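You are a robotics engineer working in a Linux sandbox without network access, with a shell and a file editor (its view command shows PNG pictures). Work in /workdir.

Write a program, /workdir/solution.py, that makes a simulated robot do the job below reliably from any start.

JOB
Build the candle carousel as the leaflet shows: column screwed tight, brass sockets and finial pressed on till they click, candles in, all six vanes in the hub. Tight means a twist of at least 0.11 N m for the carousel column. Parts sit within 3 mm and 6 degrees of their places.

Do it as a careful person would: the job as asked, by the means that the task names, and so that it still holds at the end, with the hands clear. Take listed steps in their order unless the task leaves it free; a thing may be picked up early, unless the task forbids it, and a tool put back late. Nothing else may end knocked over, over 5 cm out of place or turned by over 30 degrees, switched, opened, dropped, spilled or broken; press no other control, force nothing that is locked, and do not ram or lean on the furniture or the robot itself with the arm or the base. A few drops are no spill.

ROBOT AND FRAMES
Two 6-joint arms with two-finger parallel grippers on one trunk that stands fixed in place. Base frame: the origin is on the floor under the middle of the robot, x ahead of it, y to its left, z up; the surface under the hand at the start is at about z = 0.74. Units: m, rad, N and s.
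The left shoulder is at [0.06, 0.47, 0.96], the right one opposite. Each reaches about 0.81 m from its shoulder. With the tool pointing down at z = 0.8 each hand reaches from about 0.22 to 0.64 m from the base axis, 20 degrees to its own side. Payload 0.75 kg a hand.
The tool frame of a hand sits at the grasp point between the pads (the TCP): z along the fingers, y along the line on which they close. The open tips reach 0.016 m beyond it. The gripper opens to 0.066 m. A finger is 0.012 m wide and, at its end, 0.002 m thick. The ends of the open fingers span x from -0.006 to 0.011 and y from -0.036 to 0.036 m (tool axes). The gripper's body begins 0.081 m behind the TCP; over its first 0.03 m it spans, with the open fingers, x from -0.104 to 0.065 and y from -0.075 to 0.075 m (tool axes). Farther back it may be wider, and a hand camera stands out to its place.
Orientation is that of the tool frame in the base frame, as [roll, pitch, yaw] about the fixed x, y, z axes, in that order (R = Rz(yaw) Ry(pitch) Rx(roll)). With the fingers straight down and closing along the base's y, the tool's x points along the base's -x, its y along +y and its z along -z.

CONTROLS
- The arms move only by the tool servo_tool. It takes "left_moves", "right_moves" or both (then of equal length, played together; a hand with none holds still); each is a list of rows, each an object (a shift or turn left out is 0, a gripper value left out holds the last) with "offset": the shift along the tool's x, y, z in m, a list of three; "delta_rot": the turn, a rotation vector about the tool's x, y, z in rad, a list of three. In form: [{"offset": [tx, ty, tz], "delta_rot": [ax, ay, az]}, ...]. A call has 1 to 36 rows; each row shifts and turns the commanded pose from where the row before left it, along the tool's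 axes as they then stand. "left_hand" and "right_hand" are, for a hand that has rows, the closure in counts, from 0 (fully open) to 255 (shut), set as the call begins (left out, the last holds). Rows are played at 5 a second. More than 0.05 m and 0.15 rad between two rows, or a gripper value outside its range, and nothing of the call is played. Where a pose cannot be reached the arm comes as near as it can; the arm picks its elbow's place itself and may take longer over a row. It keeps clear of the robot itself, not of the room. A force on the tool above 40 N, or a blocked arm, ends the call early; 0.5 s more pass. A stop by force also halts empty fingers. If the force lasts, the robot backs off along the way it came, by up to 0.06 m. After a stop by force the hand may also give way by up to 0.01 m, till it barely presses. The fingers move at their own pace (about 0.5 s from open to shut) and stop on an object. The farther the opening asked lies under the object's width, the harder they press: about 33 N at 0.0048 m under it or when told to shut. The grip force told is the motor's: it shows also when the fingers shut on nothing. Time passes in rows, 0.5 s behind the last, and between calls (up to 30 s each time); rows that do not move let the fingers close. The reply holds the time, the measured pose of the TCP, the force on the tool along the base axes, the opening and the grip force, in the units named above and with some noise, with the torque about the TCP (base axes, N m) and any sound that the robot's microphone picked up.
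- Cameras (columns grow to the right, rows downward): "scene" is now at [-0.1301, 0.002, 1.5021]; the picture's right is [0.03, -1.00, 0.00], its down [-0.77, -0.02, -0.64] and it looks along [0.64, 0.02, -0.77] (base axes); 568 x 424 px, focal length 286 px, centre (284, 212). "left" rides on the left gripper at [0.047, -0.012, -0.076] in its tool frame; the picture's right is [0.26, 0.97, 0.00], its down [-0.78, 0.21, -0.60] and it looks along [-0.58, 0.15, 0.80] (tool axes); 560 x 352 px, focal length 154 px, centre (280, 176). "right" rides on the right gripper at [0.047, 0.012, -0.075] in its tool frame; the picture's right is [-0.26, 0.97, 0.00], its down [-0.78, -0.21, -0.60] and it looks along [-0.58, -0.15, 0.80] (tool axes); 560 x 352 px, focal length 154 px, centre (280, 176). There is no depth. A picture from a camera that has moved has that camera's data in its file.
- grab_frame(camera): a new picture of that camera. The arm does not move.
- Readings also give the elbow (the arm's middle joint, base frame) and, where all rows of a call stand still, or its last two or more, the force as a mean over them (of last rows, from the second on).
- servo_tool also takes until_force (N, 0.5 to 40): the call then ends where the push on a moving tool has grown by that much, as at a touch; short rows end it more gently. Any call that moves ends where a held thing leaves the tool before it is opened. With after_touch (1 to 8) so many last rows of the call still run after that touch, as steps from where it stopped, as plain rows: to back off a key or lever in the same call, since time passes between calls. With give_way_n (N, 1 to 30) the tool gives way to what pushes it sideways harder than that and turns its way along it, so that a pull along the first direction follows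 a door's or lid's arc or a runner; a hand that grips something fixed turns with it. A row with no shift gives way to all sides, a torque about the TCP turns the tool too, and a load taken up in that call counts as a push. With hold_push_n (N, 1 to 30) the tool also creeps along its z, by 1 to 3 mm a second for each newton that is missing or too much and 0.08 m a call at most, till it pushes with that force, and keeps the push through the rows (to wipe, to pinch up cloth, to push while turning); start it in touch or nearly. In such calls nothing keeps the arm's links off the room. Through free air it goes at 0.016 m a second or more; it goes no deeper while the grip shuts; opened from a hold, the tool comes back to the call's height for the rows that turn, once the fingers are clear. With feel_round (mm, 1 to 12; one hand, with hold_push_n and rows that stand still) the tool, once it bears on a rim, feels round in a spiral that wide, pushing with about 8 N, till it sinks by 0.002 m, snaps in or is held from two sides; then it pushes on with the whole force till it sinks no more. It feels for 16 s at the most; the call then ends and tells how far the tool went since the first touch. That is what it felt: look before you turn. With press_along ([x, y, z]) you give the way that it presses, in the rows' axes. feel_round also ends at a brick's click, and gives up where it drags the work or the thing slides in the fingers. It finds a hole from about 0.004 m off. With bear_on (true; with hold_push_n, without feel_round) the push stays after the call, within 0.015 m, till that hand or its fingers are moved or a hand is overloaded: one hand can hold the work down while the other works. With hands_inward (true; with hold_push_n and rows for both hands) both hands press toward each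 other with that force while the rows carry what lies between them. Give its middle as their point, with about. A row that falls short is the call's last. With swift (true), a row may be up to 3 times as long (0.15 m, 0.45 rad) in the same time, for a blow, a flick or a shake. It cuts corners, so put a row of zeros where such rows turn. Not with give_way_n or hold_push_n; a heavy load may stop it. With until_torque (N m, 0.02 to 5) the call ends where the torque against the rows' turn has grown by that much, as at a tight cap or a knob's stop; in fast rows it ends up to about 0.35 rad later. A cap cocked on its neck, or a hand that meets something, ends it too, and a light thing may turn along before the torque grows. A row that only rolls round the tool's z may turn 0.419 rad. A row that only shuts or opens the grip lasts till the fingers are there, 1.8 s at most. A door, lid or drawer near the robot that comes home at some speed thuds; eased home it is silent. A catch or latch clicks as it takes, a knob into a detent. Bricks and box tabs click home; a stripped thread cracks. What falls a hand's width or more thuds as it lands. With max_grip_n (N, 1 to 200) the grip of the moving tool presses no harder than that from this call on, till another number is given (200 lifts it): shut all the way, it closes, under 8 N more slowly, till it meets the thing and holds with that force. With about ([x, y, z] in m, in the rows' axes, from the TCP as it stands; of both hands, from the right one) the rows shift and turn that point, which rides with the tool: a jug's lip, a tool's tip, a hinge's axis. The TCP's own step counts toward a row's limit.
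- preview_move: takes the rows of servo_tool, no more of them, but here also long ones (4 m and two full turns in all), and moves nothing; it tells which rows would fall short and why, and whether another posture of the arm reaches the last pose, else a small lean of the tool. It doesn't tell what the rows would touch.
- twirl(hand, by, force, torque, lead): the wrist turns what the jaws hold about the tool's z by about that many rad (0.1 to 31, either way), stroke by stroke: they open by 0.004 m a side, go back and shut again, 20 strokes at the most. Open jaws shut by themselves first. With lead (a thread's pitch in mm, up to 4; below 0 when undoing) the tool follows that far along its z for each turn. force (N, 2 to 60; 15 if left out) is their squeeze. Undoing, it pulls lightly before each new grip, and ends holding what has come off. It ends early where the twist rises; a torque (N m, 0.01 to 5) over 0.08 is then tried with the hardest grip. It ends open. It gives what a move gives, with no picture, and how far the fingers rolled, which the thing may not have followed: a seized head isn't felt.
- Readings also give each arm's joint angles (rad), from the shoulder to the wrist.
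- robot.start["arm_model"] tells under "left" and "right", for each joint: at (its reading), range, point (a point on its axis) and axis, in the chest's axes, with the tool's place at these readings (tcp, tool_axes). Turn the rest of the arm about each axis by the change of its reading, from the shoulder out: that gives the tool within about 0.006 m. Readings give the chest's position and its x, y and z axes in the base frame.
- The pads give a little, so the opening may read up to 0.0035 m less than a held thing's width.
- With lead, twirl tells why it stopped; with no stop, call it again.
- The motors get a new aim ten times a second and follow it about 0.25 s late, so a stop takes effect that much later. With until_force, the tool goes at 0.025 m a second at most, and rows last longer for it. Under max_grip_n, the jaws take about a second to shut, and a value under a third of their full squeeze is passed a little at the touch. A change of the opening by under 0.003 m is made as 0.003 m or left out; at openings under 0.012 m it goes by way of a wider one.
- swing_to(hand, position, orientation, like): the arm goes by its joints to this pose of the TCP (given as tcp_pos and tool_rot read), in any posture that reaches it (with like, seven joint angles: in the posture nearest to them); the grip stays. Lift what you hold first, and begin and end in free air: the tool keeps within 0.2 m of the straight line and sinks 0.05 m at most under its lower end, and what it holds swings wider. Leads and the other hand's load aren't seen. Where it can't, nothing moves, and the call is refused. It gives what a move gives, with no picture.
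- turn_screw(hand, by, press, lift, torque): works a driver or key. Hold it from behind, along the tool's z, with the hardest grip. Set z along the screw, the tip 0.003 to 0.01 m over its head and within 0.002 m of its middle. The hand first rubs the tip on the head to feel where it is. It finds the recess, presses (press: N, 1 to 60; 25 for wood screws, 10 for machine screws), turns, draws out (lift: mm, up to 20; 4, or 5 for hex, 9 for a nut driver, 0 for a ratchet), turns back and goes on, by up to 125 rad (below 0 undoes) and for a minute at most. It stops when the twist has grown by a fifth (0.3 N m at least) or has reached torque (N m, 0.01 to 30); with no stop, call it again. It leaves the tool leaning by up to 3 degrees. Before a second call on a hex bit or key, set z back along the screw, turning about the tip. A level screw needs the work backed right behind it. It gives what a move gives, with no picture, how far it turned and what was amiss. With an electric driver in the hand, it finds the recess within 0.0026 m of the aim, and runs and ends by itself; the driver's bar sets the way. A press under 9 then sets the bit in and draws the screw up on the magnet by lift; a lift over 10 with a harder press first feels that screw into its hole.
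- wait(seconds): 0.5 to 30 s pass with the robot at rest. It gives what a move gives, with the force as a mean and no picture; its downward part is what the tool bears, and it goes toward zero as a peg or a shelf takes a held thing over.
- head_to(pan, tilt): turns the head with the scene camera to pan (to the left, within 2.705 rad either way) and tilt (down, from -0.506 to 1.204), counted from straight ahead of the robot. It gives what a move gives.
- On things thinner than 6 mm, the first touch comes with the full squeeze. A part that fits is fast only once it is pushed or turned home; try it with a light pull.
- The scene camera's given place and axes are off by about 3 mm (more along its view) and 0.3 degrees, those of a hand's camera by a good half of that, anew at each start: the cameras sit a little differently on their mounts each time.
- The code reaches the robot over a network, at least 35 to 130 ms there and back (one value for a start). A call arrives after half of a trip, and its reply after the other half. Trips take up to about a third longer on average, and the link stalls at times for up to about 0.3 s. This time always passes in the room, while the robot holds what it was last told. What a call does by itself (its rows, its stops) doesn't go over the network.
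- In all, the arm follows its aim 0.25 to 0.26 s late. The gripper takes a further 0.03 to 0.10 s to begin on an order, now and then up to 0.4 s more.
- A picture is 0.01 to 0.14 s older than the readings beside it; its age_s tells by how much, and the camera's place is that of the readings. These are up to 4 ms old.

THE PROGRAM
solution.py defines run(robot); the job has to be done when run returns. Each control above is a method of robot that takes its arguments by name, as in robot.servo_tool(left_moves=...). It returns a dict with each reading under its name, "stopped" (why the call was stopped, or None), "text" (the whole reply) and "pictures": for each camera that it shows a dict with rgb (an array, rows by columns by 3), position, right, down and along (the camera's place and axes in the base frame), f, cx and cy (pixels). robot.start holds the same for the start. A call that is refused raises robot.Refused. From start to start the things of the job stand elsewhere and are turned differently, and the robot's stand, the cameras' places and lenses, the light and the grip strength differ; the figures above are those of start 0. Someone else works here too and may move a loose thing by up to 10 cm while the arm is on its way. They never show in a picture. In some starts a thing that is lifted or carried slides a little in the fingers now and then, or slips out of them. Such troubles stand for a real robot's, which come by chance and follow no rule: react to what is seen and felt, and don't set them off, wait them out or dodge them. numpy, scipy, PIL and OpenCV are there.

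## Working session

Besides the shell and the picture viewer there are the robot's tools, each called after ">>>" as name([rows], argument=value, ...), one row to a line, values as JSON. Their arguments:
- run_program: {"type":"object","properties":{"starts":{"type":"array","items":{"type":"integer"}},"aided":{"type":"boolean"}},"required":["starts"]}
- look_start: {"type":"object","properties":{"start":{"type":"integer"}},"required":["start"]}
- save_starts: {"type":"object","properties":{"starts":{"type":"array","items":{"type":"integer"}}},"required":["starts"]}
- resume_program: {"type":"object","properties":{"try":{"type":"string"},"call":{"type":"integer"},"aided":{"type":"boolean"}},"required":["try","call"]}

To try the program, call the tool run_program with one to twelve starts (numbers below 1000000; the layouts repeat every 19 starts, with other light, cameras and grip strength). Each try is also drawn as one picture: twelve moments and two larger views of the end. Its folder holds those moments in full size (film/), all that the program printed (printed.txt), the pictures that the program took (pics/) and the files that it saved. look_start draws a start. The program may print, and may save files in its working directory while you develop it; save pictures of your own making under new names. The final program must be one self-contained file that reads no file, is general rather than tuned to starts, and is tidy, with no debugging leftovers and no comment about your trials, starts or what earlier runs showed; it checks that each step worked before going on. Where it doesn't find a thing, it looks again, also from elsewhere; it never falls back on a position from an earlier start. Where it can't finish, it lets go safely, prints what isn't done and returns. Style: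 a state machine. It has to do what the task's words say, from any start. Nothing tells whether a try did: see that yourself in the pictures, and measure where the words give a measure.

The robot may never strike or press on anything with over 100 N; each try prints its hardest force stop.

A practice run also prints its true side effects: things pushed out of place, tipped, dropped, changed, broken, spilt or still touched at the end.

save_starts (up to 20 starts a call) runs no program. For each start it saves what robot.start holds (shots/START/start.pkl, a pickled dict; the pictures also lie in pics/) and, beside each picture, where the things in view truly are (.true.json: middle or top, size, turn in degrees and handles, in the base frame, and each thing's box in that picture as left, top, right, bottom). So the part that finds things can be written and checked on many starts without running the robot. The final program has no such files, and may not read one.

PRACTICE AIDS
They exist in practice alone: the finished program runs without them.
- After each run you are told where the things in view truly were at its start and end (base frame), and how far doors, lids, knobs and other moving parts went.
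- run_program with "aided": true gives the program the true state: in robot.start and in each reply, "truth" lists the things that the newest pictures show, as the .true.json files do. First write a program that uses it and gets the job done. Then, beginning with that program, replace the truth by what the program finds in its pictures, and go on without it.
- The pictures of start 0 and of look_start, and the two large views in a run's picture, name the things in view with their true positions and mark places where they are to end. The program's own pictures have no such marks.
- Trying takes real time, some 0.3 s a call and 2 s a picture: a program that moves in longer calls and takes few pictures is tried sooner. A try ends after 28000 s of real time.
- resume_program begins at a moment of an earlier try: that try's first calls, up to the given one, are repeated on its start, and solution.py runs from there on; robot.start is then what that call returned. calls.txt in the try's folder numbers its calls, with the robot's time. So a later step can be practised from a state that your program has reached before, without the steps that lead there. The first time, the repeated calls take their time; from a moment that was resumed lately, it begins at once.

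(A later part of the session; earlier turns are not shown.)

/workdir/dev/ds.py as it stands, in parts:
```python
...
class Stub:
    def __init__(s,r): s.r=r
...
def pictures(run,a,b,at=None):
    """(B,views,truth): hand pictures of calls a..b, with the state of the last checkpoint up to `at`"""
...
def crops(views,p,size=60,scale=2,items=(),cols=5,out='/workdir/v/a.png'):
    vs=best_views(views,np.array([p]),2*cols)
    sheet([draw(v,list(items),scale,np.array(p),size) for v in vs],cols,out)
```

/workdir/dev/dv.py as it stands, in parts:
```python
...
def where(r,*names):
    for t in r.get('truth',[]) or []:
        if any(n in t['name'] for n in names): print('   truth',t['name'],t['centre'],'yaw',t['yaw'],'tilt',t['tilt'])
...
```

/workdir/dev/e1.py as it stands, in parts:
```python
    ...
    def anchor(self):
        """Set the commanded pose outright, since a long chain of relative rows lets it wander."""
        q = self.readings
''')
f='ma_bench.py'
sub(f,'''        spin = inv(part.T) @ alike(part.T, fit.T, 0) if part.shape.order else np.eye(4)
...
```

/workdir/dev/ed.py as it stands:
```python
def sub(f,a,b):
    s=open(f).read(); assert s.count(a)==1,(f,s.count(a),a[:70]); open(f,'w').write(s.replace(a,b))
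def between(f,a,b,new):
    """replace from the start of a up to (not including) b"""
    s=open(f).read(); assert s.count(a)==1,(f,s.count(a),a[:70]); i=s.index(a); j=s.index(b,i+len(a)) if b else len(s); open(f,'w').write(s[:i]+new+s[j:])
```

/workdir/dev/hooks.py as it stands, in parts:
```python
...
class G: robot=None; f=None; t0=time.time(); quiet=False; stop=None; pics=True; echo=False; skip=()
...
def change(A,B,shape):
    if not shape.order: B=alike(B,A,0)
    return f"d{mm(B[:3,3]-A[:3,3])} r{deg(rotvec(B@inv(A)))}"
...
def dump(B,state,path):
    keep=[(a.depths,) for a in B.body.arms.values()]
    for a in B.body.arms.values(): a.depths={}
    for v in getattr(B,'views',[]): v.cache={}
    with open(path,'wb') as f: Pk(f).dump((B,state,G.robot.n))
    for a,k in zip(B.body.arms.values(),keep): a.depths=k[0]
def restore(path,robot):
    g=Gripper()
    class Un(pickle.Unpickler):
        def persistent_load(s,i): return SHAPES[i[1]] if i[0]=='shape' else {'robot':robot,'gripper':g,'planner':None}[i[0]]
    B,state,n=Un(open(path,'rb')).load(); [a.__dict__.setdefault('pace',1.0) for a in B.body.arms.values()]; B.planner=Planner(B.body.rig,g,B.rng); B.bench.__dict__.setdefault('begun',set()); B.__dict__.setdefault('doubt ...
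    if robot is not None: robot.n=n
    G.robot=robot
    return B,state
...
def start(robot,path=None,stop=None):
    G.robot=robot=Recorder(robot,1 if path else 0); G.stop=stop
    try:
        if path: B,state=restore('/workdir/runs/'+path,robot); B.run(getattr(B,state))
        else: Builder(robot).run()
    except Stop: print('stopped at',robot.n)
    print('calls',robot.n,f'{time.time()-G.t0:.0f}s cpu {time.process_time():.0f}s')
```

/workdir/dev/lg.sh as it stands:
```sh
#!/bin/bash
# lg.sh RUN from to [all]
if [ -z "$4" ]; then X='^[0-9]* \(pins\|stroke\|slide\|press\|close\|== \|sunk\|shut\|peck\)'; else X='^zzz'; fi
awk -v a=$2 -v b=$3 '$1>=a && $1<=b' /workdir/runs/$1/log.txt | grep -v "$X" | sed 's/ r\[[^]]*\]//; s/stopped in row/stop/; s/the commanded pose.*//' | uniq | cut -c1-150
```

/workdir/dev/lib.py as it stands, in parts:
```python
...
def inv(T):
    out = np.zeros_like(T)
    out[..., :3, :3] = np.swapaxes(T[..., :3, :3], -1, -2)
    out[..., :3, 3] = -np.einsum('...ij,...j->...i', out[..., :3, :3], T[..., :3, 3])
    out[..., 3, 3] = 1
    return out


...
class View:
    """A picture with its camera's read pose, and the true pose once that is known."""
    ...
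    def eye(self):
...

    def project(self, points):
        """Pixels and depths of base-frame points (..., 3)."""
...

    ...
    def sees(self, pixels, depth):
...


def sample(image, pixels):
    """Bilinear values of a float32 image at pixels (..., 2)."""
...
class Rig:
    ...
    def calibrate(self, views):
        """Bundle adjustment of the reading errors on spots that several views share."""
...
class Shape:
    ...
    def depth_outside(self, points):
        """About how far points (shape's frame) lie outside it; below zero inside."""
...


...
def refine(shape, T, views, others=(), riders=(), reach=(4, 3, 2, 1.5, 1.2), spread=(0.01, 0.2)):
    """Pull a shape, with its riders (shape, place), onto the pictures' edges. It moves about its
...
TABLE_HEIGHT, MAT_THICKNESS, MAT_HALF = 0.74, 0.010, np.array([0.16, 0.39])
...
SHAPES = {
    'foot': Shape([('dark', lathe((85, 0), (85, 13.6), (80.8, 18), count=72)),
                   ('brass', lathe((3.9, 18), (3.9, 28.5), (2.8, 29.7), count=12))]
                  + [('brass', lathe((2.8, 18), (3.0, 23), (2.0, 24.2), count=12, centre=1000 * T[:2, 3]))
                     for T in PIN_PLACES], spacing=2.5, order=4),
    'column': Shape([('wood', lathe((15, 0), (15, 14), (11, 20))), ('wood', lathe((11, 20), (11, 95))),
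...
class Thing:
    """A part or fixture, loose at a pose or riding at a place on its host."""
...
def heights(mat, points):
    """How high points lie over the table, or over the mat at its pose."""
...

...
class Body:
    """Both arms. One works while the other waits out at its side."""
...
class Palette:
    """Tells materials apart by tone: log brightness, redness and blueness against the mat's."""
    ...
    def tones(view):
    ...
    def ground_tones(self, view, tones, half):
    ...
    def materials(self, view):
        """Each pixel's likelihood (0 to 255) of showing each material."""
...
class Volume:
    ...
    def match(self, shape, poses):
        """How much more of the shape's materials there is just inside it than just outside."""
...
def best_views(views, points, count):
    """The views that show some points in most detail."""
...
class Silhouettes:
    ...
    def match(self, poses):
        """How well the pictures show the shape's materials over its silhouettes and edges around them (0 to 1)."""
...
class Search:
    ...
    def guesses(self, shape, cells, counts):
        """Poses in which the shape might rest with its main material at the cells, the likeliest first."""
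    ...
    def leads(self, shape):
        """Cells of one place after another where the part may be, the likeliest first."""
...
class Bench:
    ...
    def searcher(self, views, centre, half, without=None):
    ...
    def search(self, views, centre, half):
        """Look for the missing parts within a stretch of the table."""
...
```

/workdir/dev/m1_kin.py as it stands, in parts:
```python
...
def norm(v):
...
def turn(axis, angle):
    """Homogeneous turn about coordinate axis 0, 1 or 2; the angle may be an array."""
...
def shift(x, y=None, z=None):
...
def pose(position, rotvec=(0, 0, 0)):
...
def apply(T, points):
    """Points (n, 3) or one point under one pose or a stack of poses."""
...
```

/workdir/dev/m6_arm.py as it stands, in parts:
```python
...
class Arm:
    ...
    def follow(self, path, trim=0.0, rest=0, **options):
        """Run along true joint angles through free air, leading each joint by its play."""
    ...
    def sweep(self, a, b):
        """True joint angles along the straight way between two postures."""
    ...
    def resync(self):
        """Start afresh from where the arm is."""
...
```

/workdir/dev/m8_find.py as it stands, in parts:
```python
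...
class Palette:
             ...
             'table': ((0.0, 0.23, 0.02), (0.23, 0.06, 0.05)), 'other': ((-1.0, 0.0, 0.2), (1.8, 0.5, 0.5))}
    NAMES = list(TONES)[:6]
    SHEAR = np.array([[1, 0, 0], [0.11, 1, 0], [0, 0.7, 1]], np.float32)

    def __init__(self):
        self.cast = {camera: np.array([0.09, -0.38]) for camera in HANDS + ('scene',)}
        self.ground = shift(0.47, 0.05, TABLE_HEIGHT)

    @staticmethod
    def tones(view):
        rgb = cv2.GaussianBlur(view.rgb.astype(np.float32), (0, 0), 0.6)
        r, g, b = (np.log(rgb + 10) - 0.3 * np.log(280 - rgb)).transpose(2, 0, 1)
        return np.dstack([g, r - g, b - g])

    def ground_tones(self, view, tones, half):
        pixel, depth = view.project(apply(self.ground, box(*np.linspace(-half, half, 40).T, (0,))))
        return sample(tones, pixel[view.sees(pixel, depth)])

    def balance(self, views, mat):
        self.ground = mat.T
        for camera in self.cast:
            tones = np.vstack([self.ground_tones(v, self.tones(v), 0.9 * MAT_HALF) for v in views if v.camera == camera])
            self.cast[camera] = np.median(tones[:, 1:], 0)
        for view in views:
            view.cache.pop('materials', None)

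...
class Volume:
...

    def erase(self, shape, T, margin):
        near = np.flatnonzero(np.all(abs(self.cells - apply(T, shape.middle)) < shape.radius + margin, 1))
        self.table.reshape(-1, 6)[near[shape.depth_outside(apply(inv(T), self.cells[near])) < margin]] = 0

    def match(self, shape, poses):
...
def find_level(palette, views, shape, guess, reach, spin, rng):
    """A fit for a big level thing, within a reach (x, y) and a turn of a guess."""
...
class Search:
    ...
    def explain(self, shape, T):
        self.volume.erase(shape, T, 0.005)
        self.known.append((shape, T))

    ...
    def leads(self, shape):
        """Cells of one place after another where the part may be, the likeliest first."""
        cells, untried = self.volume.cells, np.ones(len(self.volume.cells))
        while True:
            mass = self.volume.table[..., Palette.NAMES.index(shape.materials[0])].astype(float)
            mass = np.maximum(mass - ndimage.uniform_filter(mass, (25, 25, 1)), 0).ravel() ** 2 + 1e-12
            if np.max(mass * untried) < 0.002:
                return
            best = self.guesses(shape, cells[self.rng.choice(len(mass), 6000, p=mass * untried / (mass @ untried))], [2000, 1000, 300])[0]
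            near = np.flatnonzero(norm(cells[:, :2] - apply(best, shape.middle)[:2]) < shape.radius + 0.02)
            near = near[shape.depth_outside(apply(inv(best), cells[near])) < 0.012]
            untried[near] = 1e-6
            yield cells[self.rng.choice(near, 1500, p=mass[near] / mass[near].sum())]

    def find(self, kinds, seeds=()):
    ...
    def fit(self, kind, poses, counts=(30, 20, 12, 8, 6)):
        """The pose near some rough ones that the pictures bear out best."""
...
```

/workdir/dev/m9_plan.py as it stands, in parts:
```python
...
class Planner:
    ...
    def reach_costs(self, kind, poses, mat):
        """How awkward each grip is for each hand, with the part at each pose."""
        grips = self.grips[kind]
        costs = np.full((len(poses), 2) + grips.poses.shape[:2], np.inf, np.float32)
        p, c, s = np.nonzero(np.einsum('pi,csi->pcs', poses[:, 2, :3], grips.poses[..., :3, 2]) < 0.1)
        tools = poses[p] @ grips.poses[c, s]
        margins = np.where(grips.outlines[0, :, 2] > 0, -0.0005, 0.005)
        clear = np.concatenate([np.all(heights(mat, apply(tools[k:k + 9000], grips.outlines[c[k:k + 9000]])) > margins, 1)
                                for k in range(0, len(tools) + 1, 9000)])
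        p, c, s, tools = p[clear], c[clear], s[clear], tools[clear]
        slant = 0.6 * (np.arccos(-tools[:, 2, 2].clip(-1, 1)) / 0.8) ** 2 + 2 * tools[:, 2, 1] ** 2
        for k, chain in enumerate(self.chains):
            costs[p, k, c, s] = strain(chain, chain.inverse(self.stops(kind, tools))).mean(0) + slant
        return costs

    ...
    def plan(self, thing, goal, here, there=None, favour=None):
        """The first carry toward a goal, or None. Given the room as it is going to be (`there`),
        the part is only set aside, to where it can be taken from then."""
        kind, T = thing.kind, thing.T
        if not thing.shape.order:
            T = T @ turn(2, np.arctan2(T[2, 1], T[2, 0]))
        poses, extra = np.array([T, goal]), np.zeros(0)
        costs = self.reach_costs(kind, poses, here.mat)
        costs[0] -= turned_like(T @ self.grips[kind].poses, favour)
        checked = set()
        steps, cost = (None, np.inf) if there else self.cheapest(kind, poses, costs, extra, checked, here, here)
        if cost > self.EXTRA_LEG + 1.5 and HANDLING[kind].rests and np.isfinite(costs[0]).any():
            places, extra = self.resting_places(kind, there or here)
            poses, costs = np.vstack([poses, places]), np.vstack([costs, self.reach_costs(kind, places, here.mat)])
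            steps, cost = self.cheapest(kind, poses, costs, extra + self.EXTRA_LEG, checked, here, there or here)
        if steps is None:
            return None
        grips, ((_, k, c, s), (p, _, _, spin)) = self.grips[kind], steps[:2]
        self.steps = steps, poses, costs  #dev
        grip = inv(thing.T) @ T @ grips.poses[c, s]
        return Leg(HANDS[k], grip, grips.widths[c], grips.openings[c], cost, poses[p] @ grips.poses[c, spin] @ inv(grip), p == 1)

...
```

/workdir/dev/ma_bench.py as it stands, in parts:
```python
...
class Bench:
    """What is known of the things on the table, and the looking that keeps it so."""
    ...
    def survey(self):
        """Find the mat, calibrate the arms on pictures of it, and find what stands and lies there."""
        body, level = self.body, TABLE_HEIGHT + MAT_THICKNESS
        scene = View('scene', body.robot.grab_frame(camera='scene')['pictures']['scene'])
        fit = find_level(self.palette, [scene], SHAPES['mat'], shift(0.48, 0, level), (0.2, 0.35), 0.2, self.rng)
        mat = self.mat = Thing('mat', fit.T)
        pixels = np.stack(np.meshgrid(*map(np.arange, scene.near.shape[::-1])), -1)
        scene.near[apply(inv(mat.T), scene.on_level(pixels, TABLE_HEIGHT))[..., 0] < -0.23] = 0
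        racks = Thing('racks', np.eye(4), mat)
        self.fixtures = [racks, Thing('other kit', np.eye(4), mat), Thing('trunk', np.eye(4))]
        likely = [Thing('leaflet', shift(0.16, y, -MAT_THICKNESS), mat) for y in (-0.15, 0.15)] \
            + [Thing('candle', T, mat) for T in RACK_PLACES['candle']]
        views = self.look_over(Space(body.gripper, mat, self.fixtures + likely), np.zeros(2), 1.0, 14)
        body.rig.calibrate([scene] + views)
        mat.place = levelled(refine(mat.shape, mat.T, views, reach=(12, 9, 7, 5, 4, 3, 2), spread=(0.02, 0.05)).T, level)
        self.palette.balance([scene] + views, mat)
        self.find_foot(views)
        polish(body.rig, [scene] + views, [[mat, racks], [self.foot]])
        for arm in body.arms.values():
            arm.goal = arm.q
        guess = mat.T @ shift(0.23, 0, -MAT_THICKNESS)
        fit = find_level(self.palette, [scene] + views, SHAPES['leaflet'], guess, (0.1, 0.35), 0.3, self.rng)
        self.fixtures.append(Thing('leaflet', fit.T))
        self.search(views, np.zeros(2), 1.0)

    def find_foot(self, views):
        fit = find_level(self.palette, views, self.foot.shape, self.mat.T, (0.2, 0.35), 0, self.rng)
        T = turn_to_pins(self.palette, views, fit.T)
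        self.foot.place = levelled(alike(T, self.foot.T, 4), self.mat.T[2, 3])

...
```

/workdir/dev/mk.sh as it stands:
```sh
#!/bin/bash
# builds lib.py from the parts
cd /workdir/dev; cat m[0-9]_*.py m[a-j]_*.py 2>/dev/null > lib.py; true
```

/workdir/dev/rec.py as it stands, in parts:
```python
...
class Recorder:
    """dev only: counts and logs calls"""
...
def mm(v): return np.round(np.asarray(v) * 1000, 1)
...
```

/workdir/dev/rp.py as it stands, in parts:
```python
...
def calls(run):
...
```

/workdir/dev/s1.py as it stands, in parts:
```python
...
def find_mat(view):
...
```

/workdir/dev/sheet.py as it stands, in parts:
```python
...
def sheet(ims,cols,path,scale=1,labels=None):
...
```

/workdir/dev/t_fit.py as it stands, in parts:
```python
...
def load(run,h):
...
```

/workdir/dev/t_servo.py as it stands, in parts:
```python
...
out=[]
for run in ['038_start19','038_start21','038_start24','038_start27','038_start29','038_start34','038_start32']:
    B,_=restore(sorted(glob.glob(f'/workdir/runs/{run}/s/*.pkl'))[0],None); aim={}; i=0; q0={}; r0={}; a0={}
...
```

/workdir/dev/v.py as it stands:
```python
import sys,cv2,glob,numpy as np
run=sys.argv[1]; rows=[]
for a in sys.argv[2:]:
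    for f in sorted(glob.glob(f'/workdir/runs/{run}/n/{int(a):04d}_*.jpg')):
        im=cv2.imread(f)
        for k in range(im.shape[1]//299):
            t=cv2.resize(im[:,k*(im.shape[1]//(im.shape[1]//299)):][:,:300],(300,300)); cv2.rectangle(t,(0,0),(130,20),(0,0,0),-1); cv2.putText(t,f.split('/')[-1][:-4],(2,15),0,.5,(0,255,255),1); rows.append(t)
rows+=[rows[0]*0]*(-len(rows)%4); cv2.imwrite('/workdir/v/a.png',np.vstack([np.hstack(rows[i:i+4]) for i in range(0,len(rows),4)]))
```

View /workdir/v/a.png

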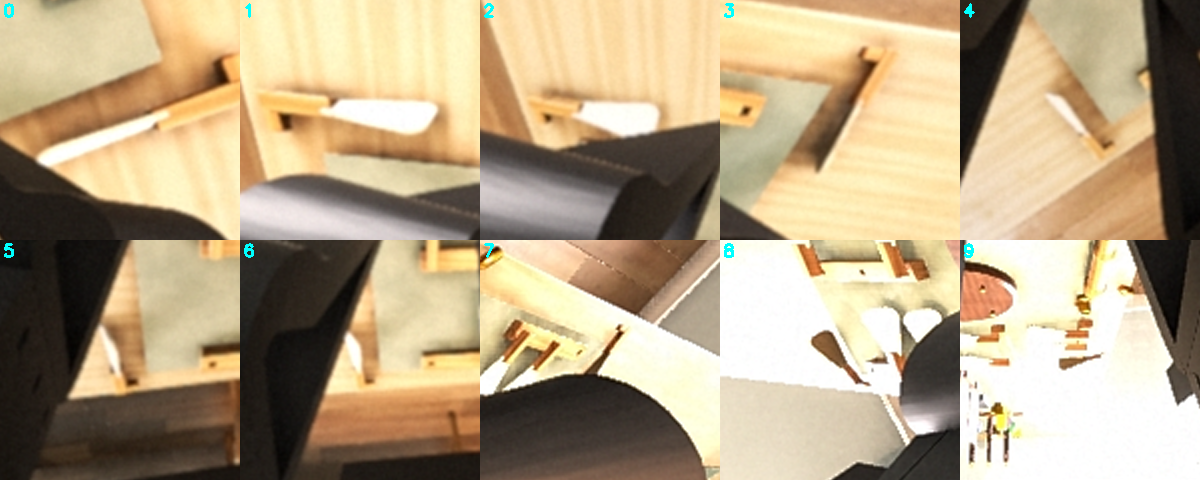

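```bash
cd /workdir/dev; cat > t_x.py <<'EOF'
from ds import *
B,views,tr=pictures('038_start32',0,65); be=B.bench
t=max([t for t in tr if 'vane' in t['name']],key=lambda x:x['centre'][1]); p=np.array(t['centre'])-[.002,-.002,0]; sh=SHAPES['vane']
S=be.searcher(views,np.zeros(2),1.0)
P=[]
for s in(85,-85):
    T=turn(0,np.radians(s)); T=shift(p-apply(T,sh.middle))@T; f=S.fit('vane',T[None]); print(s,S.volume.match(sh,T[None]),f.worth,f.score,S.volume.match(sh,f.T[None]),change(T,f.T,sh)); P.append(f)
f=max(P,key=lambda f:f.worth)
near=norm(S.volume.cells-p)<.06; m=S.volume.table[...,5].ravel(); print('cream max near',m[near].max(),(m[near]>.05).sum(),'all',m.max(),(m>.05).sum())
for cells in itertools.islice(S.leads(sh),9):
    g=S.guesses(sh,cells,[1000,700,500,500]); ff=S.fit('vane',g); print(mm(apply(inv(be.mat.T),cells.mean(0))),S.volume.match(sh,g[:1]),round(ff.worth,2))
for v in best_views(views,p[None],10):
    px,d=v.project(apply(f.T,[[.06,0,.006],[.08,0,.006],[.09,0,.006]])); print(v.sees(px,d),sample(be.palette.materials(v),px)[:,5],v.rgb[int(px[1,1])%352,int(px[1,0])%560])
crops(views,p,items=[(sh,f.T)])
EOF
python3 t_x.py
```

```text
85 [0.0031] 0.8221873846471117 0.3714997152706282 [0.2013] d[-2.1  7.9 -5.2] r[14.  -6.7  1.4]
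-85 [0.2082] 0.8905397485378694 0.42014613348430974 [0.2954] d[-1.8 -0.5 -6.4] r[-0.  -6.7  0.5]
cream max near 0.79860264 7300 all 0.79860264 87054
[-110.6  422.2    7.7] [0.2979] 0.89
[-119.1  423.8    0.5] [0.2695] 0.89
[-111.7  422.2    8.1] [0.3059] 0.89
[-113.8  423.5    4.3] [0.3164] 0.89
[-110.7  422.1    8.2] [0.2887] 0.89
[-118.3  425.    -1.2] [0.2868] 0.89
[206.4 146.8  33.7] [0.1297] 0.47
[-111.1  422.1    8.4] [0.2784] 0.89
[-111.5  422.3    7.9] [0.3051] 0.89
[ True  True  True] [245 229 221] [255 255 254]
[ True  True  True] [212 210 211] [255 255 255]
[ True  True  True] [243 245 246] [253 252 246]
[ True  True  True] [6 1 1] [80 61 37]
[ True  True  True] [253 253 253] [254 245 230]
[ True  True  True] [252 252 251] [255 254 236]
[ True  True  True] [243 226 241] [254 254 254]
[ True  True  True] [0 0 0] [43 29 20]
[ True  True  True] [0 0 0] [134  92  54]
[ True  True  True] [0 0 0] [151 105  63]
```

```bash
cd /workdir/dev; cat > t_scene0.py <<'EOF'
from ds import *
import json
D={}
for d in sorted(glob.glob('/workdir/shots/*')):
    s=int(d.split('/')[-1]); st=pickle.load(open(d+'/start.pkl','rb')); tj=json.load(open(glob.glob(d+'/pics/*scene.true.json')[0]))
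    L=tj if isinstance(tj,list) else tj.get('things',tj)
    D['s%d'%s]=(st['pictures']['scene'],L)
for d in sorted(glob.glob('/workdir/runs/03[0-8]_start*')):
    if not os.path.exists(d+'/calls.pkl'): continue
    with open(d+'/calls.pkl','rb') as f:
        for i in range(9):
            try: n,k,r=pickle.load(f)
            except Exception: break
            if n=='grab_frame' and k['camera']=='scene' and r.get('truth'):
                p=r['pictures']['scene']; p['rgb']=cv2.imdecode(p['rgb'],1) if p['rgb'].ndim<3 else p['rgb']; D['r'+d.split('start')[-1]]=(p,r['truth'])
out={}
for k,(p,L) in D.items():
    b=[t for t in L if 'work board' in t['name'] and 'carousel' in t['name']]; ft=[t for t in L if t['name']=='carousel foot']
    c=np.array(b[0]['centre'][:2]) if b else np.array(ft[0]['centre'][:2])+[-.053,0] if ft else None
    if c is None: print('no',k); continue
    out[k]=(p,c)
pickle.dump(out,open('/tmp/scenes.pkl','wb')); R=[]
for k,(p,c) in out.items():
    v=View('scene',p); P=Palette(); P.ground=shift(*c,.751); t=P.tones(v); g=P.ground_tones(v,t,.9*MAT_HALF); g=g[g[:,0]>np.percentile(g[:,0],50)]
    lit=t[t[...,0]>np.percentile(t[...,0],50)]
    R.append((*np.median(g[:,1:],0),*np.median(lit[:,1:],0),*np.median(t[300:,100:470].reshape(-1,3)[:,1:],0),*c))
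    if k[0]=='r': print(k,np.round(R[-1],2))
R=np.array(R); print(len(R),R.mean(0),R.std(0),R.min(0),R.max(0),(R[:,:2]-R[:,2:4]).std(0))
sheet([cv2.resize(out[k][0]['rgb'],None,fx=.55,fy=.55) for k in ['r22','r35','r32','r19','r21','r24','r27','r29']],4,'/workdir/v/a.png')
EOF
python3 t_scene0.py
```

```text
r8 [ 0.14 -0.44  0.12 -0.21  0.17 -0.14  0.41  0.15]
r20 [ 0.05 -0.31  0.06 -0.18  0.14 -0.05  0.45 -0.02]
r23 [ 0.14 -0.44  0.1  -0.18  0.21 -0.19  0.55  0.18]
r25 [ 0.15 -0.41  0.13 -0.21  0.18 -0.12  0.45 -0.09]
r26 [ 0.02 -0.36 -0.03 -0.07  0.11 -0.09  0.5   0.03]
r28 [ 0.12 -0.42  0.06 -0.11  0.17 -0.12  0.45 -0.07]
r30 [ 0.11 -0.4   0.15 -0.23  0.2  -0.14  0.44 -0.01]
r31 [ 0.08 -0.39  0.06 -0.15  0.14 -0.11  0.5   0.03]
r33 [ 0.12 -0.42  0.12 -0.21  0.16 -0.12  0.45  0.08]
r19 [ 0.09 -0.37  0.09 -0.13  0.15 -0.1   0.5   0.13]
r21 [ 0.11 -0.4   0.16 -0.32  0.23 -0.16  0.45  0.04]
r22 [ 0.29 -0.49  0.24 -0.33  0.29 -0.19  0.5   0.02]
r24 [ 0.06 -0.36  0.08 -0.14  0.15 -0.1   0.5   0.03]
r27 [ 0.09 -0.38  0.07 -0.13  0.15 -0.11  0.51  0.14]
r29 [ 0.05 -0.33  0.07 -0.25  0.16 -0.13  0.44  0.08]
r32 [ 0.08 -0.35  0.11 -0.23  0.16 -0.09  0.5   0.14]
r34 [ 0.1  -0.32  0.17 -0.28  0.18 -0.11  0.45  0.18]
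r35 [ 0.12 -0.42  0.11 -0.19  0.17 -0.12  0.44  0.04]
57 [ 0.0937 -0.3909  0.0933 -0.2078  0.1643 -0.1228  0.473   0.0543] [0.0426 0.0387 0.0604 0.0759 0.0383 0.0325 0.0323 0.0762] [ 0.0122 -0.4942 -0.0877 -0.3355  0.0913 -0.2059  0.407  -0.09  ] [ 0.294  -0.3137  0.2353 -0.0321  0.286  -0.0453  0.55    0.18  ] [0.043  0.0753]
```

View /workdir/v/a.png

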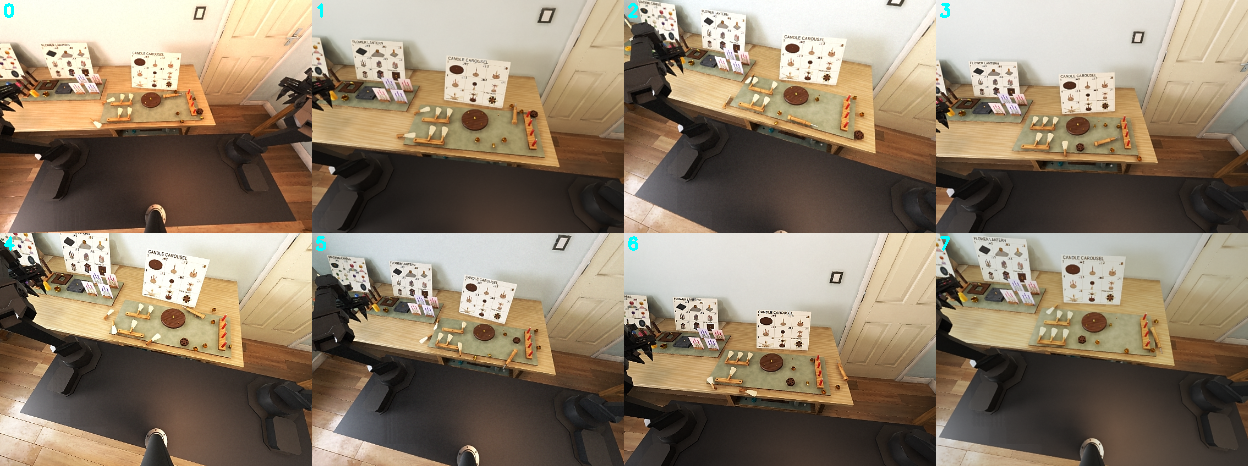

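```bash
cd /workdir/dev; cat > e2.py <<'EOF'
from ed import *
f='m8_find.py'
between(f,'''    def __init__(self):
        self.cast =''','''    @staticmethod
    def tones''','''    def __init__(self):
        self.cast, self.ground = {}, None

''')
between(f,'''    def balance(self, views, mat):''','''        for view in views:
            view.cache.pop''','''    def balance(self, views, ground):
        """Learn each camera's colour cast from its pictures of the mat, which lies at a pose."""
        self.ground = ground
        for camera in {view.camera for view in views}:
            tones = np.vstack([self.ground_tones(v, self.tones(v), 0.9 * MAT_HALF) for v in views if v.camera == camera])
            self.cast[camera] = np.median(tones[:, 1:], 0)
''')
sub(f,'''        cells, untried = self.volume.cells, np.ones(len(self.volume.cells))
        while True:
            mass = self.volume.table[..., Palette.NAMES.index(shape.materials[0])].astype(float)
            mass = np.maximum(mass - ndimage.uniform_filter(mass, (25, 25, 1)), 0).ravel() ** 2 + 1e-12
            if np.max(mass * untried) < 0.002:
                return
            best = self.guesses(shape, cells[self.rng.choice(len(mass), 6000, p=mass * untried / (mass @ untried))], [2000, 1000, 300])[0]
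            near = np.flatnonzero(norm(cells[:, :2] - apply(best, shape.middle)[:2]) < shape.radius + 0.02)
            near = near[shape.depth_outside(apply(inv(best), cells[near])) < 0.012]
            untried[near] = 1e-6
            yield cells[self.rng.choice(near, 1500, p=mass[near] / mass[near].sum())]
''','''        volume = self.volume
        for _ in range(30):
            mass = volume.table[..., Palette.NAMES.index(shape.materials[0])].astype(float)
            mass = np.maximum(mass - ndimage.uniform_filter(mass, (25, 25, 1)), 0).ravel() ** 2 + 1e-12
            if mass.max() < 0.002:
                return
            best = self.guesses(shape, volume.cells[self.rng.choice(len(mass), 6000, p=mass / mass.sum())], [2000, 1000, 300])[0]
            near = volume.near(shape, best, 0.012)
            if len(near):
                yield volume.cells[self.rng.choice(near, 1500, p=mass[near] / mass[near].sum())]
                volume.table.reshape(-1, 6)[near] *= 0.55
''')
sub(f,'''    def erase(self, shape, T, margin):
        near = np.flatnonzero(np.all(abs(self.cells - apply(T, shape.middle)) < shape.radius + margin, 1))
        self.table.reshape(-1, 6)[near[shape.depth_outside(apply(inv(T), self.cells[near])) < margin]] = 0
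''','''    def near(self, shape, T, margin):
        near = np.flatnonzero(np.all(abs(self.cells - apply(T, shape.middle)) < shape.radius + margin, 1))
        return near[shape.depth_outside(apply(inv(T), self.cells[near])) < margin]
''')
sub(f,'''        self.volume.erase(shape, T, 0.005)
''','''        self.volume.table.reshape(-1, 6)[self.volume.near(shape, T, 0.005)] = 0
''')
f='ma_bench.py'
sub(f,'''        fit = find_level(self.palette, [scene], SHAPES['mat'], shift(0.48, 0, level), (0.2, 0.35), 0.2, self.rng)
        mat = self.mat = Thing('mat', fit.T)
''','''        mat = self.mat = Thing('mat', self.find_mat(scene, level))
''')
sub(f,'''self.palette.balance([scene] + views, mat)''','''self.palette.balance([scene] + views, mat.T)''')
sub(f,'''    def find_foot(self, views):''','''    def find_mat(self, scene, level):
        """The mat's pose. Its colour is taken from one stretch ahead of the robot after another."""
        fits = []
        for x, y in ((0.44, 0.0), (0.52, 0.1), (0.48, -0.12)):
            T = shift(x, y, level)
            for reach in ((0.15, 0.3), (0.06, 0.15)):
                self.palette.balance([scene], T)
                T = find_level(self.palette, [scene], SHAPES['mat'], T, reach, 0.15, self.rng).T
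            fits.append(self.fit_mat(T, [scene], (3, 2, 1.5)))
        return max(fits, key=lambda fit: fit.score).T

    @staticmethod
    def fit_mat(T, views, reach):
        return refine(SHAPES['mat'], T, views, (), [(SHAPES['racks'], np.eye(4))], reach, (0.02, 0.02, 1e-4, 1e-4, 1e-4, 0.05))

    def find_foot(self, views):''')
EOF
python3 e2.py; ./mk.sh; cat > t_scene1.py <<'EOF'
from ds import *
D=pickle.load(open('/tmp/scenes.pkl','rb')); rng=np.random.default_rng(1); R=[]
for k,(p,c) in list(D.items())[::-1][:40]:
  for j in range(2):
    q=dict(p); g=np.exp(rng.normal(0,.05,3)*[1,0,1]+rng.normal(0,.1)) if j else 1
    q['rgb']=np.clip(p['rgb']*g,0,255).astype(np.uint8); v=View('scene',q); be=Bench(None,rng); t0=time.time()
    T=be.find_mat(v,.75); e=mm(T[:2,3]-c); s=be.fit_mat(T,[v],(1.5,)).score; R.append((*e,s))
    if norm(e)>15: print(k,g,e,round(s,2))
R=np.array(R); print(R.mean(0),R.std(0),R[:,2].min(),time.time()-t0)
EOF
python3 t_scene1.py
```

```text
r8 1 [98.5 -6. ] 0.54
r8 [0.8904 0.893  0.9052] [98.5 -6. ] 0.54
[ 2.6125 -1.8438  0.5714] [15.9244  3.9113  0.065 ] 0.45305727159053133 2.1719017028808594
```

```bash
cd /workdir/dev; tail -5 ../runs/038_start35/log.txt; cat ../runs/038_start35/printed.txt | tail -5; cat > t_x.py <<'EOF'
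from ds import *
import resource
B,st=restore('/workdir/runs/038_start35/s/0065_choose.pkl',None); G.echo=True
s=B.choose
while s.__name__!='approach':
    t0=time.time(); n=s.__name__; s=s(); print(n,round(time.time()-t0,1),resource.getrusage(0).ru_maxrss//1024,'MB')
EOF
timeout 500 python3 t_x.py
```

```text
65 == choose 328s
65 == choose_site 328s
65 site [-85. -180.  0.] [(0.678), (0.447)]
65 == choose 328s
65 == clear_site 328s
choose 0.0 298 MB
0 plan socket aside 3.3 w19.7 R0@[-82 -177]t0(0.0) R0@[48 -166]t0(0.0) R0@[48 -166]t0(0.0) R0(0.2)
clear_site 9.8 921 MB
```

```bash
cd /workdir/dev; cat > e3.py <<'EOF'
from ed import *
f='m9_plan.py'
sub(f,'''        clear = np.concatenate([np.all(heights(mat, apply(tools[k:k + 9000], grips.outlines[c[k:k + 9000]])) > margins, 1)
                                for k in range(0, len(tools) + 1, 9000)])
''','''        clear = np.all(heights(mat, apply(tools, grips.outlines[c])) > margins, 1)
''')
sub(f,'''            poses, costs = np.vstack([poses, places]), np.vstack([costs, self.reach_costs(kind, places, here.mat)])
''','''            poses = np.vstack([poses, places])
            costs = np.vstack([costs] + [self.reach_costs(kind, places[k:k + 10], here.mat) for k in range(0, len(places), 10)])
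''')
EOF
python3 e3.py; ./mk.sh; timeout 500 python3 t_x.py; cat > t_x.py <<'EOF'
from ds import *
import resource
def M(n): print(n,round(time.time()-t0,1),resource.getrusage(0).ru_maxrss//1024,'MB')
t0=time.time(); M('import'); B,views,tr=pictures('038_start32',0,65); be=B.bench; M('load'); G.echo=True
be.loose=[]; be.search(views,np.zeros(2),1.0); M('search')
B.body.rig.calibrate(views); M('cal')
EOF
python3 t_x.py
```

```text
choose 0.0 300 MB
0 plan socket aside 3.3 w19.7 R0@[-82 -177]t0(0.0) R0@[48 -166]t0(0.0) R0@[48 -166]t0(0.0) R0(0.2)
clear_site 7.7 300 MB
import 0.0 99 MB
load 0.9 298 MB
0 found [('hub', (1.45))] of 1
0 found [('candle', (1.35)), ('candle', (1.4)), ('candle', (1.29)), ('candle', (1.44))] of 4
0 found [('vane', (1.2)), ('vane', (1.19)), ('vane', (1.2)), ('vane', (1.26)), ('vane', (1.08))] of 6
0 found [('column', (1.29))] of 1
0 found [('socket', (1.4)), ('socket', (1.4)), ('finial', (1.31)), ('socket', (1.34)), ('socket', (1.3))] of 5
search 43.5 497 MB
cal 55.3 497 MB
```

```bash
cd /workdir/dev; ./lg.sh 038_start27 66 100 | cut -c1-140;  ./lg.sh 038_start19 640 715 | cut -c1-140; ./lg.sh 038_start19 1255 1282 all | cut -c1-140 | head -20; python3 v.py 038_start27 72; cp ../v/a.png ../v/b.png; python3 v.py 038_start19 676; python3 -c "
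import cv2,numpy as np; cv2.imwrite('../v/a.png',np.vstack([cv2.imread('../v/b.png'),cv2.imread('../v/a.png')]))"
```

```text
72 built foot 0.06 185 d[6.8 0. -0.1] TRUE d[-46.2 60.  1.4] tilt 0/0 yaw -91/-7
84 mat 0.55 446 d[-0.3 0.2 -0. ]
84 audit column False 0.09 274 d[-0.1 -0.1 0.2] TRUE d[36.1 -545.3 -104. ] tilt 91/0
84 plan foot 0.0 w8.0 L0@[12 56]t0(0.0) L0(0.0)
90 built foot 0.69 156 d[-0.4 0.1 0.7] TRUE d[3.6 2.6 0.6] tilt 0/0 yaw -91/-1
90 plan foot -1.0 w8.0 L0@[12 57]t0(-1.0) L0(0.0)
100 held 0.65 52 d[0.1 0. 0.3] w 6.8 TRUE d[4.2 2.8 0.7] tilt 1/1 yaw -91/-1
646 refit socket [(1.44), (1.46)] d[-0.1 -0.2 -0.1]
646 plan socket 2.6 w19.7 R0@[-186 -390]t0(-0.9) R0@[-105 -125]t0(0.2) L0@[-105 -125]t0(0.1) L0(0.3)
657 held 0.64 82 d[-0.6 0.  0.2] w 18.5 TRUE d[-1.6 2.8 1.7] tilt 0/1
659 held 0.68 82 d[0.1 -0.  0.2] w 18.5 TRUE d[-3.3 3.3 2.2] tilt 1/0
665 down [-0.7 -0.9 -1. ]
668 plan socket 0.5 w19.7 L0@[-105 -127]t0(0.2) L0(0.3)
676 refit socket [(0.67), (0.67)] d[-0.5 -0.4 -2.3]
698 mat 0.45 795 d[0.1 -0.5 -0.1]
698 found [('socket', (1.52))] of 1
698 plan socket 3.7 w19.7 R0@[-90 -220]t0(0.1) R0@[-110 -122]t0(0.2) L0@[-110 -122]t0(0.1) L0(0.3)
704 refit socket [(1.5), (1.5)] d[-0.3 0.2 -0.2]
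704 plan socket 2.9 w19.7 R0@[-90 -219]t0(-0.9) R0@[-105 -142]t0(0.0) L0@[-105 -142]t0(0.5) L0(0.3)
1262 held 0.63 87 d[-0.1 -0.  0.2] w 11.8 TRUE d[-2.1 5.4 2.6] tilt 3/1
1262 == mount candle 3360s
1268 held 0.78 85 d[-3.8 -0.3 2.3] w 11.8 TRUE d[-5.2 3.6 0.9] tilt 4/5
1268 built socket 0.62 276 d[-0.5 5.5 0.2] TRUE d[-4.3 4.  1.3] tilt 0/0
1268 audit candle False 0.19 128 d[-1.3 -1.2 0.1] TRUE d[-3.3 -4. 32. ] tilt 4/0
1268 TROUBLE a pose is out of reach
1268 == recover candle 3374s
1272 == mount candle 3380s
1272 == set_down candle 3380s
1274 held 0.8 87 d[0.1 -0.1 -0.1] w 11.8 TRUE d[-2.1 3.1 1.1] tilt 2/1
1279 down [-1.4 -0.1 -0.1]
1282 == choose candle 3404s
1282 == inspect candle 3404s
```

View /workdir/v/a.png

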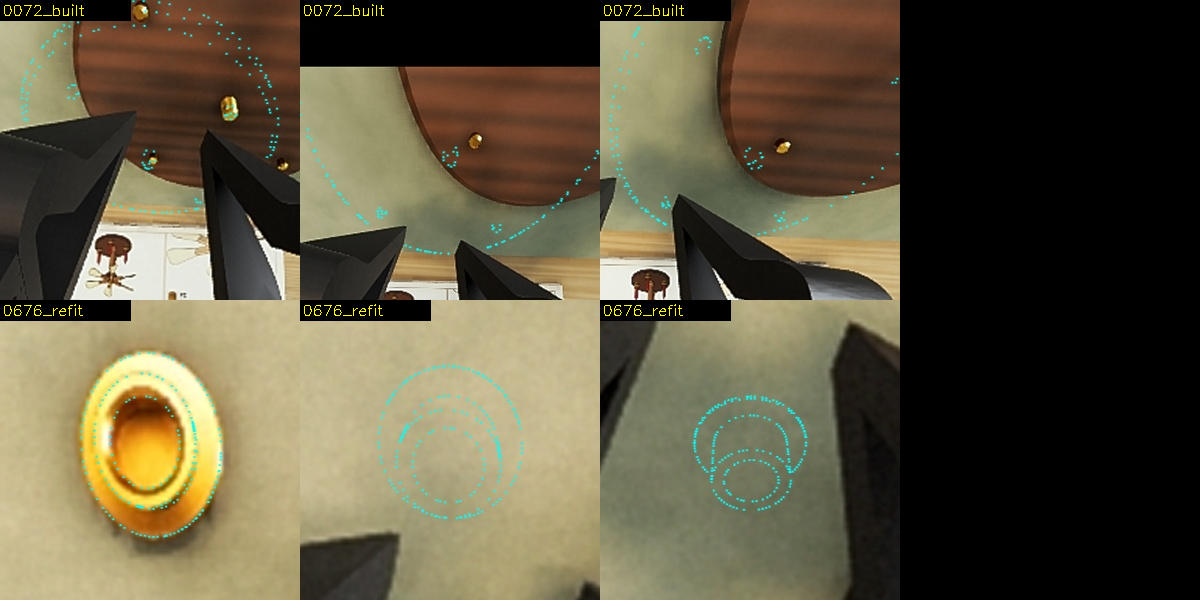

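```bash
cd /workdir/dev; cat > t_x.py <<'EOF'
from hooks import *
D=pickle.load(open('/tmp/servo.pkl','rb'))
for d in D:
    if (d['run']==29 and d['h']=='left' and 1225<=d['i']<=1261): print(d['i'],d['n'][:5],d['rows'],d['r'].round(2),mm(d['a']-d['q']).round())
last={}
for d in D:
    lag=(d['a']-d['q'])*1e3-[0,-24,-7,0,0,0]; bad=np.any(abs(lag)>[18,60,45,25,28,28]) and norm(d['F'])<12 and d['mv']>2; k=d['run'],d['h']
    if bad and not last.get(k): print('BAD',k,d['i'],d['rows'],d['r0'].round(2),d['r'].round(2),lag.round())
    if d['mv']>2: last[k]=bad
EOF
python3 t_x.py | head -50; python3 -c "
import pickle; st=pickle.load(open('/workdir/shots/0/start.pkl','rb')); print(st['arm_model']['left']['range'])"
```

```text
1254 swing 0 [-0.76 -0.38  1.98 -0.05  1.43 -0.08] [ -0. -17.  -6.   1.  -0.  -4.]
1255 servo 31 [ 0.17 -0.26  2.71 -0.05  0.55 -2.87] [ 24.   6.  21.   1. -25. -66.]
1257 servo 5 [ 0.46 -0.06  2.63 -0.14  0.45 -2.5 ] [ 28.   5.  14.  -4. -37. -53.]
1259 servo 6 [ 0.22  0.09  2.38 -0.06  0.55 -2.8 ] [ 43.  10.  -8.  -9.  -6. -27.]
1261 servo 2 [ 0.26  0.07  2.37 -0.01  0.74 -2.81] [ 50. -30.   5. -14.  -6. -25.]
BAD (19, 'left') 239 17 [ 0.71  0.46  1.78  0.06  0.68 -0.35] [-0.75 -0.38  1.97 -0.06  1.46 -0.03] [-28.  -1.  16.   3.  -4. -14.]
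BAD (19, 'right') 669 24 [ 0.96  1.05  0.67  0.02  1.45 -1.24] [-0.78 -0.38  1.98  0.03  1.43 -0.09] [-19.  -1.   8.   6.   5.  -7.]
BAD (19, 'right') 1042 19 [ 0.61  0.46  1.81  0.63  0.72 -1.46] [-0.78 -0.39  1.97  0.04  1.44 -0.09] [-19.   7.  11.   2.  -3.  -8.]
BAD (21, 'right') 4 16 [1.04 0.14 1.3  0.   1.71 1.04] [-0.77 -0.38  1.98  0.    1.43 -0.08] [-25.   5.   8.   4.  -6. -19.]
BAD (21, 'right') 888 5 [ 1.16  1.    0.87 -0.24  0.87 -1.03] [ 1.07  1.2   0.38 -0.15  1.14 -1.22] [ -2. -24.  68.   2. -34.   3.]
BAD (21, 'right') 1023 9 [ 1.17  0.81  1.23 -0.48  0.91 -0.4 ] [ 1.21  1.15  0.53 -0.39  1.24 -0.54] [ -1. -12.  52.  -5. -27.   9.]
BAD (24, 'right') 1633 11 [ 1.26  0.94  1.06 -0.52  0.98  2.93] [ 1.16  1.15  0.39 -0.41  1.34  2.6 ] [  1. -13.  49.  -8. -26.  15.]
BAD (24, 'right') 1751 7 [ 0.9   0.9   1.06 -0.39  0.66  2.4 ] [0.76 0.87 1.26 1.1  0.35 0.88] [-40.  55.  30.   5.   5.  -8.]
BAD (29, 'right') 115 6 [ 0.58  1.14  0.5   0.04  1.46 -0.47] [ 0.43  1.06  0.49  0.05  1.55 -0.62] [ -3.   1. -48.   2.  22.  -6.]
BAD (29, 'right') 315 6 [0.85 0.48 1.52 0.03 1.15 2.18] [0.85 0.48 1.52 0.03 1.15 2.41] [ 1. 30.  5.  7. -1. 36.]
BAD (29, 'left') 1255 31 [-0.76 -0.38  1.98 -0.05  1.43 -0.08] [ 0.17 -0.26  2.71 -0.05  0.55 -2.87] [ 24.  30.  28.   1. -25. -66.]
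BAD (34, 'right') 467 3 [ 0.81  1.    1.02 -0.09  0.36  0.15] [ 0.7   0.99  1.03  0.21  0.35 -0.24] [ -5. -34.  20.  31. -13. -29.]
BAD (34, 'left') 1263 8 [ 0.24  0.21  2.34  0.69  0.59 -0.57] [ 0.38  0.07  2.63  0.91  0.43 -0.68] [  6.  31.  13.  27.  -9. -22.]
BAD (34, 'left') 1613 15 [ 0.67 -0.14  2.08 -0.02  0.77  0.22] [-0.8  -0.38  1.98  0.06  1.43  0.  ] [-19.   3.  -3.   5.  -1. -14.]
BAD (34, 'right') 1661 26 [ 1.21  0.78  0.63 -0.33  1.21  2.56] [-0.79 -0.4   1.98  0.06  1.43 -0.1 ] [-18.   8.   4.   4.   7. -18.]
BAD (32, 'left') 31 6 [-0.03  0.82  0.88  0.1   1.21  2.8 ] [-0.03  0.77  0.61  0.07  1.61  2.81] [ -2.  -2. -61.  -1.  36.   7.]
BAD (32, 'right') 58 6 [ 0.89  0.74  1.02 -0.35  0.81 -2.87] [ 0.71  0.78  0.78 -0.27  1.25 -2.81] [ -2.  36. -45.   2.  25.  -4.]
BAD (32, 'right') 360 23 [0.88 0.71 1.45 1.03 0.64 1.6 ] [-0.75 -0.37  1.96 -0.06  1.44 -0.03] [-18.   9.   7.   2.  -1. -18.]
BAD (32, 'left') 676 9 [ 0.81  1.09  0.54 -0.03  1.52  0.41] [ 0.93  1.1   0.5  -0.03  1.54  0.53] [ -3.  35. -47.   1.  21.   4.]
BAD (32, 'left') 763 4 [0.82 1.11 0.63 0.03 1.51 0.42] [0.82 1.11 0.52 0.03 1.62 0.42] [ -5.  26. -51.  -1.  33.   1.]
[[-3.05433, 3.05433], [-1.81514, 1.22173], [0.0, 0.0], [0.03491, 3.10669], [-3.05433, 3.05433], [-1.8326, 2.19911], [-3.05433, 3.05433]]
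```

```bash
cd /workdir/dev; cat > ../solution.py <<'EOF'
import sys; sys.path.insert(0,'/workdir/dev')
from hooks import *
def run(robot):
    G.robot=robot=Recorder(robot,0); body=Body(robot,None); arm=body.arms['right']; arm.resync(); home=np.array([0.2,-0.1,1.5,0,1.3,0.])
    L=[(5,2.8),(5,2.95),(5,3.0),(5,3.025),(5,-2.95),(5,-3.025),(4,2.1),(4,2.18),(4,.22),(4,.12),(3,2.9),(2,.42),(2,.3),(2,.26)]
    P=[np.where(np.arange(6)==j,v,home) for j,v in L]+[home]+[np.array([.2,-.7,e,0,.55,r]) for r in(0,-2.8) for e in(2.5,2.65,2.8,2.9)]
    for q in P:
        try:
            arm.follow(arm.sweep(arm.goal,q),rest=2); a=arm.q; t=arm.reply['t']; arm.anchor()
            print(q.round(2),mm(a-q).round(),mm(arm.q-a).round(),round(arm.reply['t']-t,1))
        except Exception as e: print(q,repr(e)[:200]); arm.resync()
EOF
```

```text
(no output)
```

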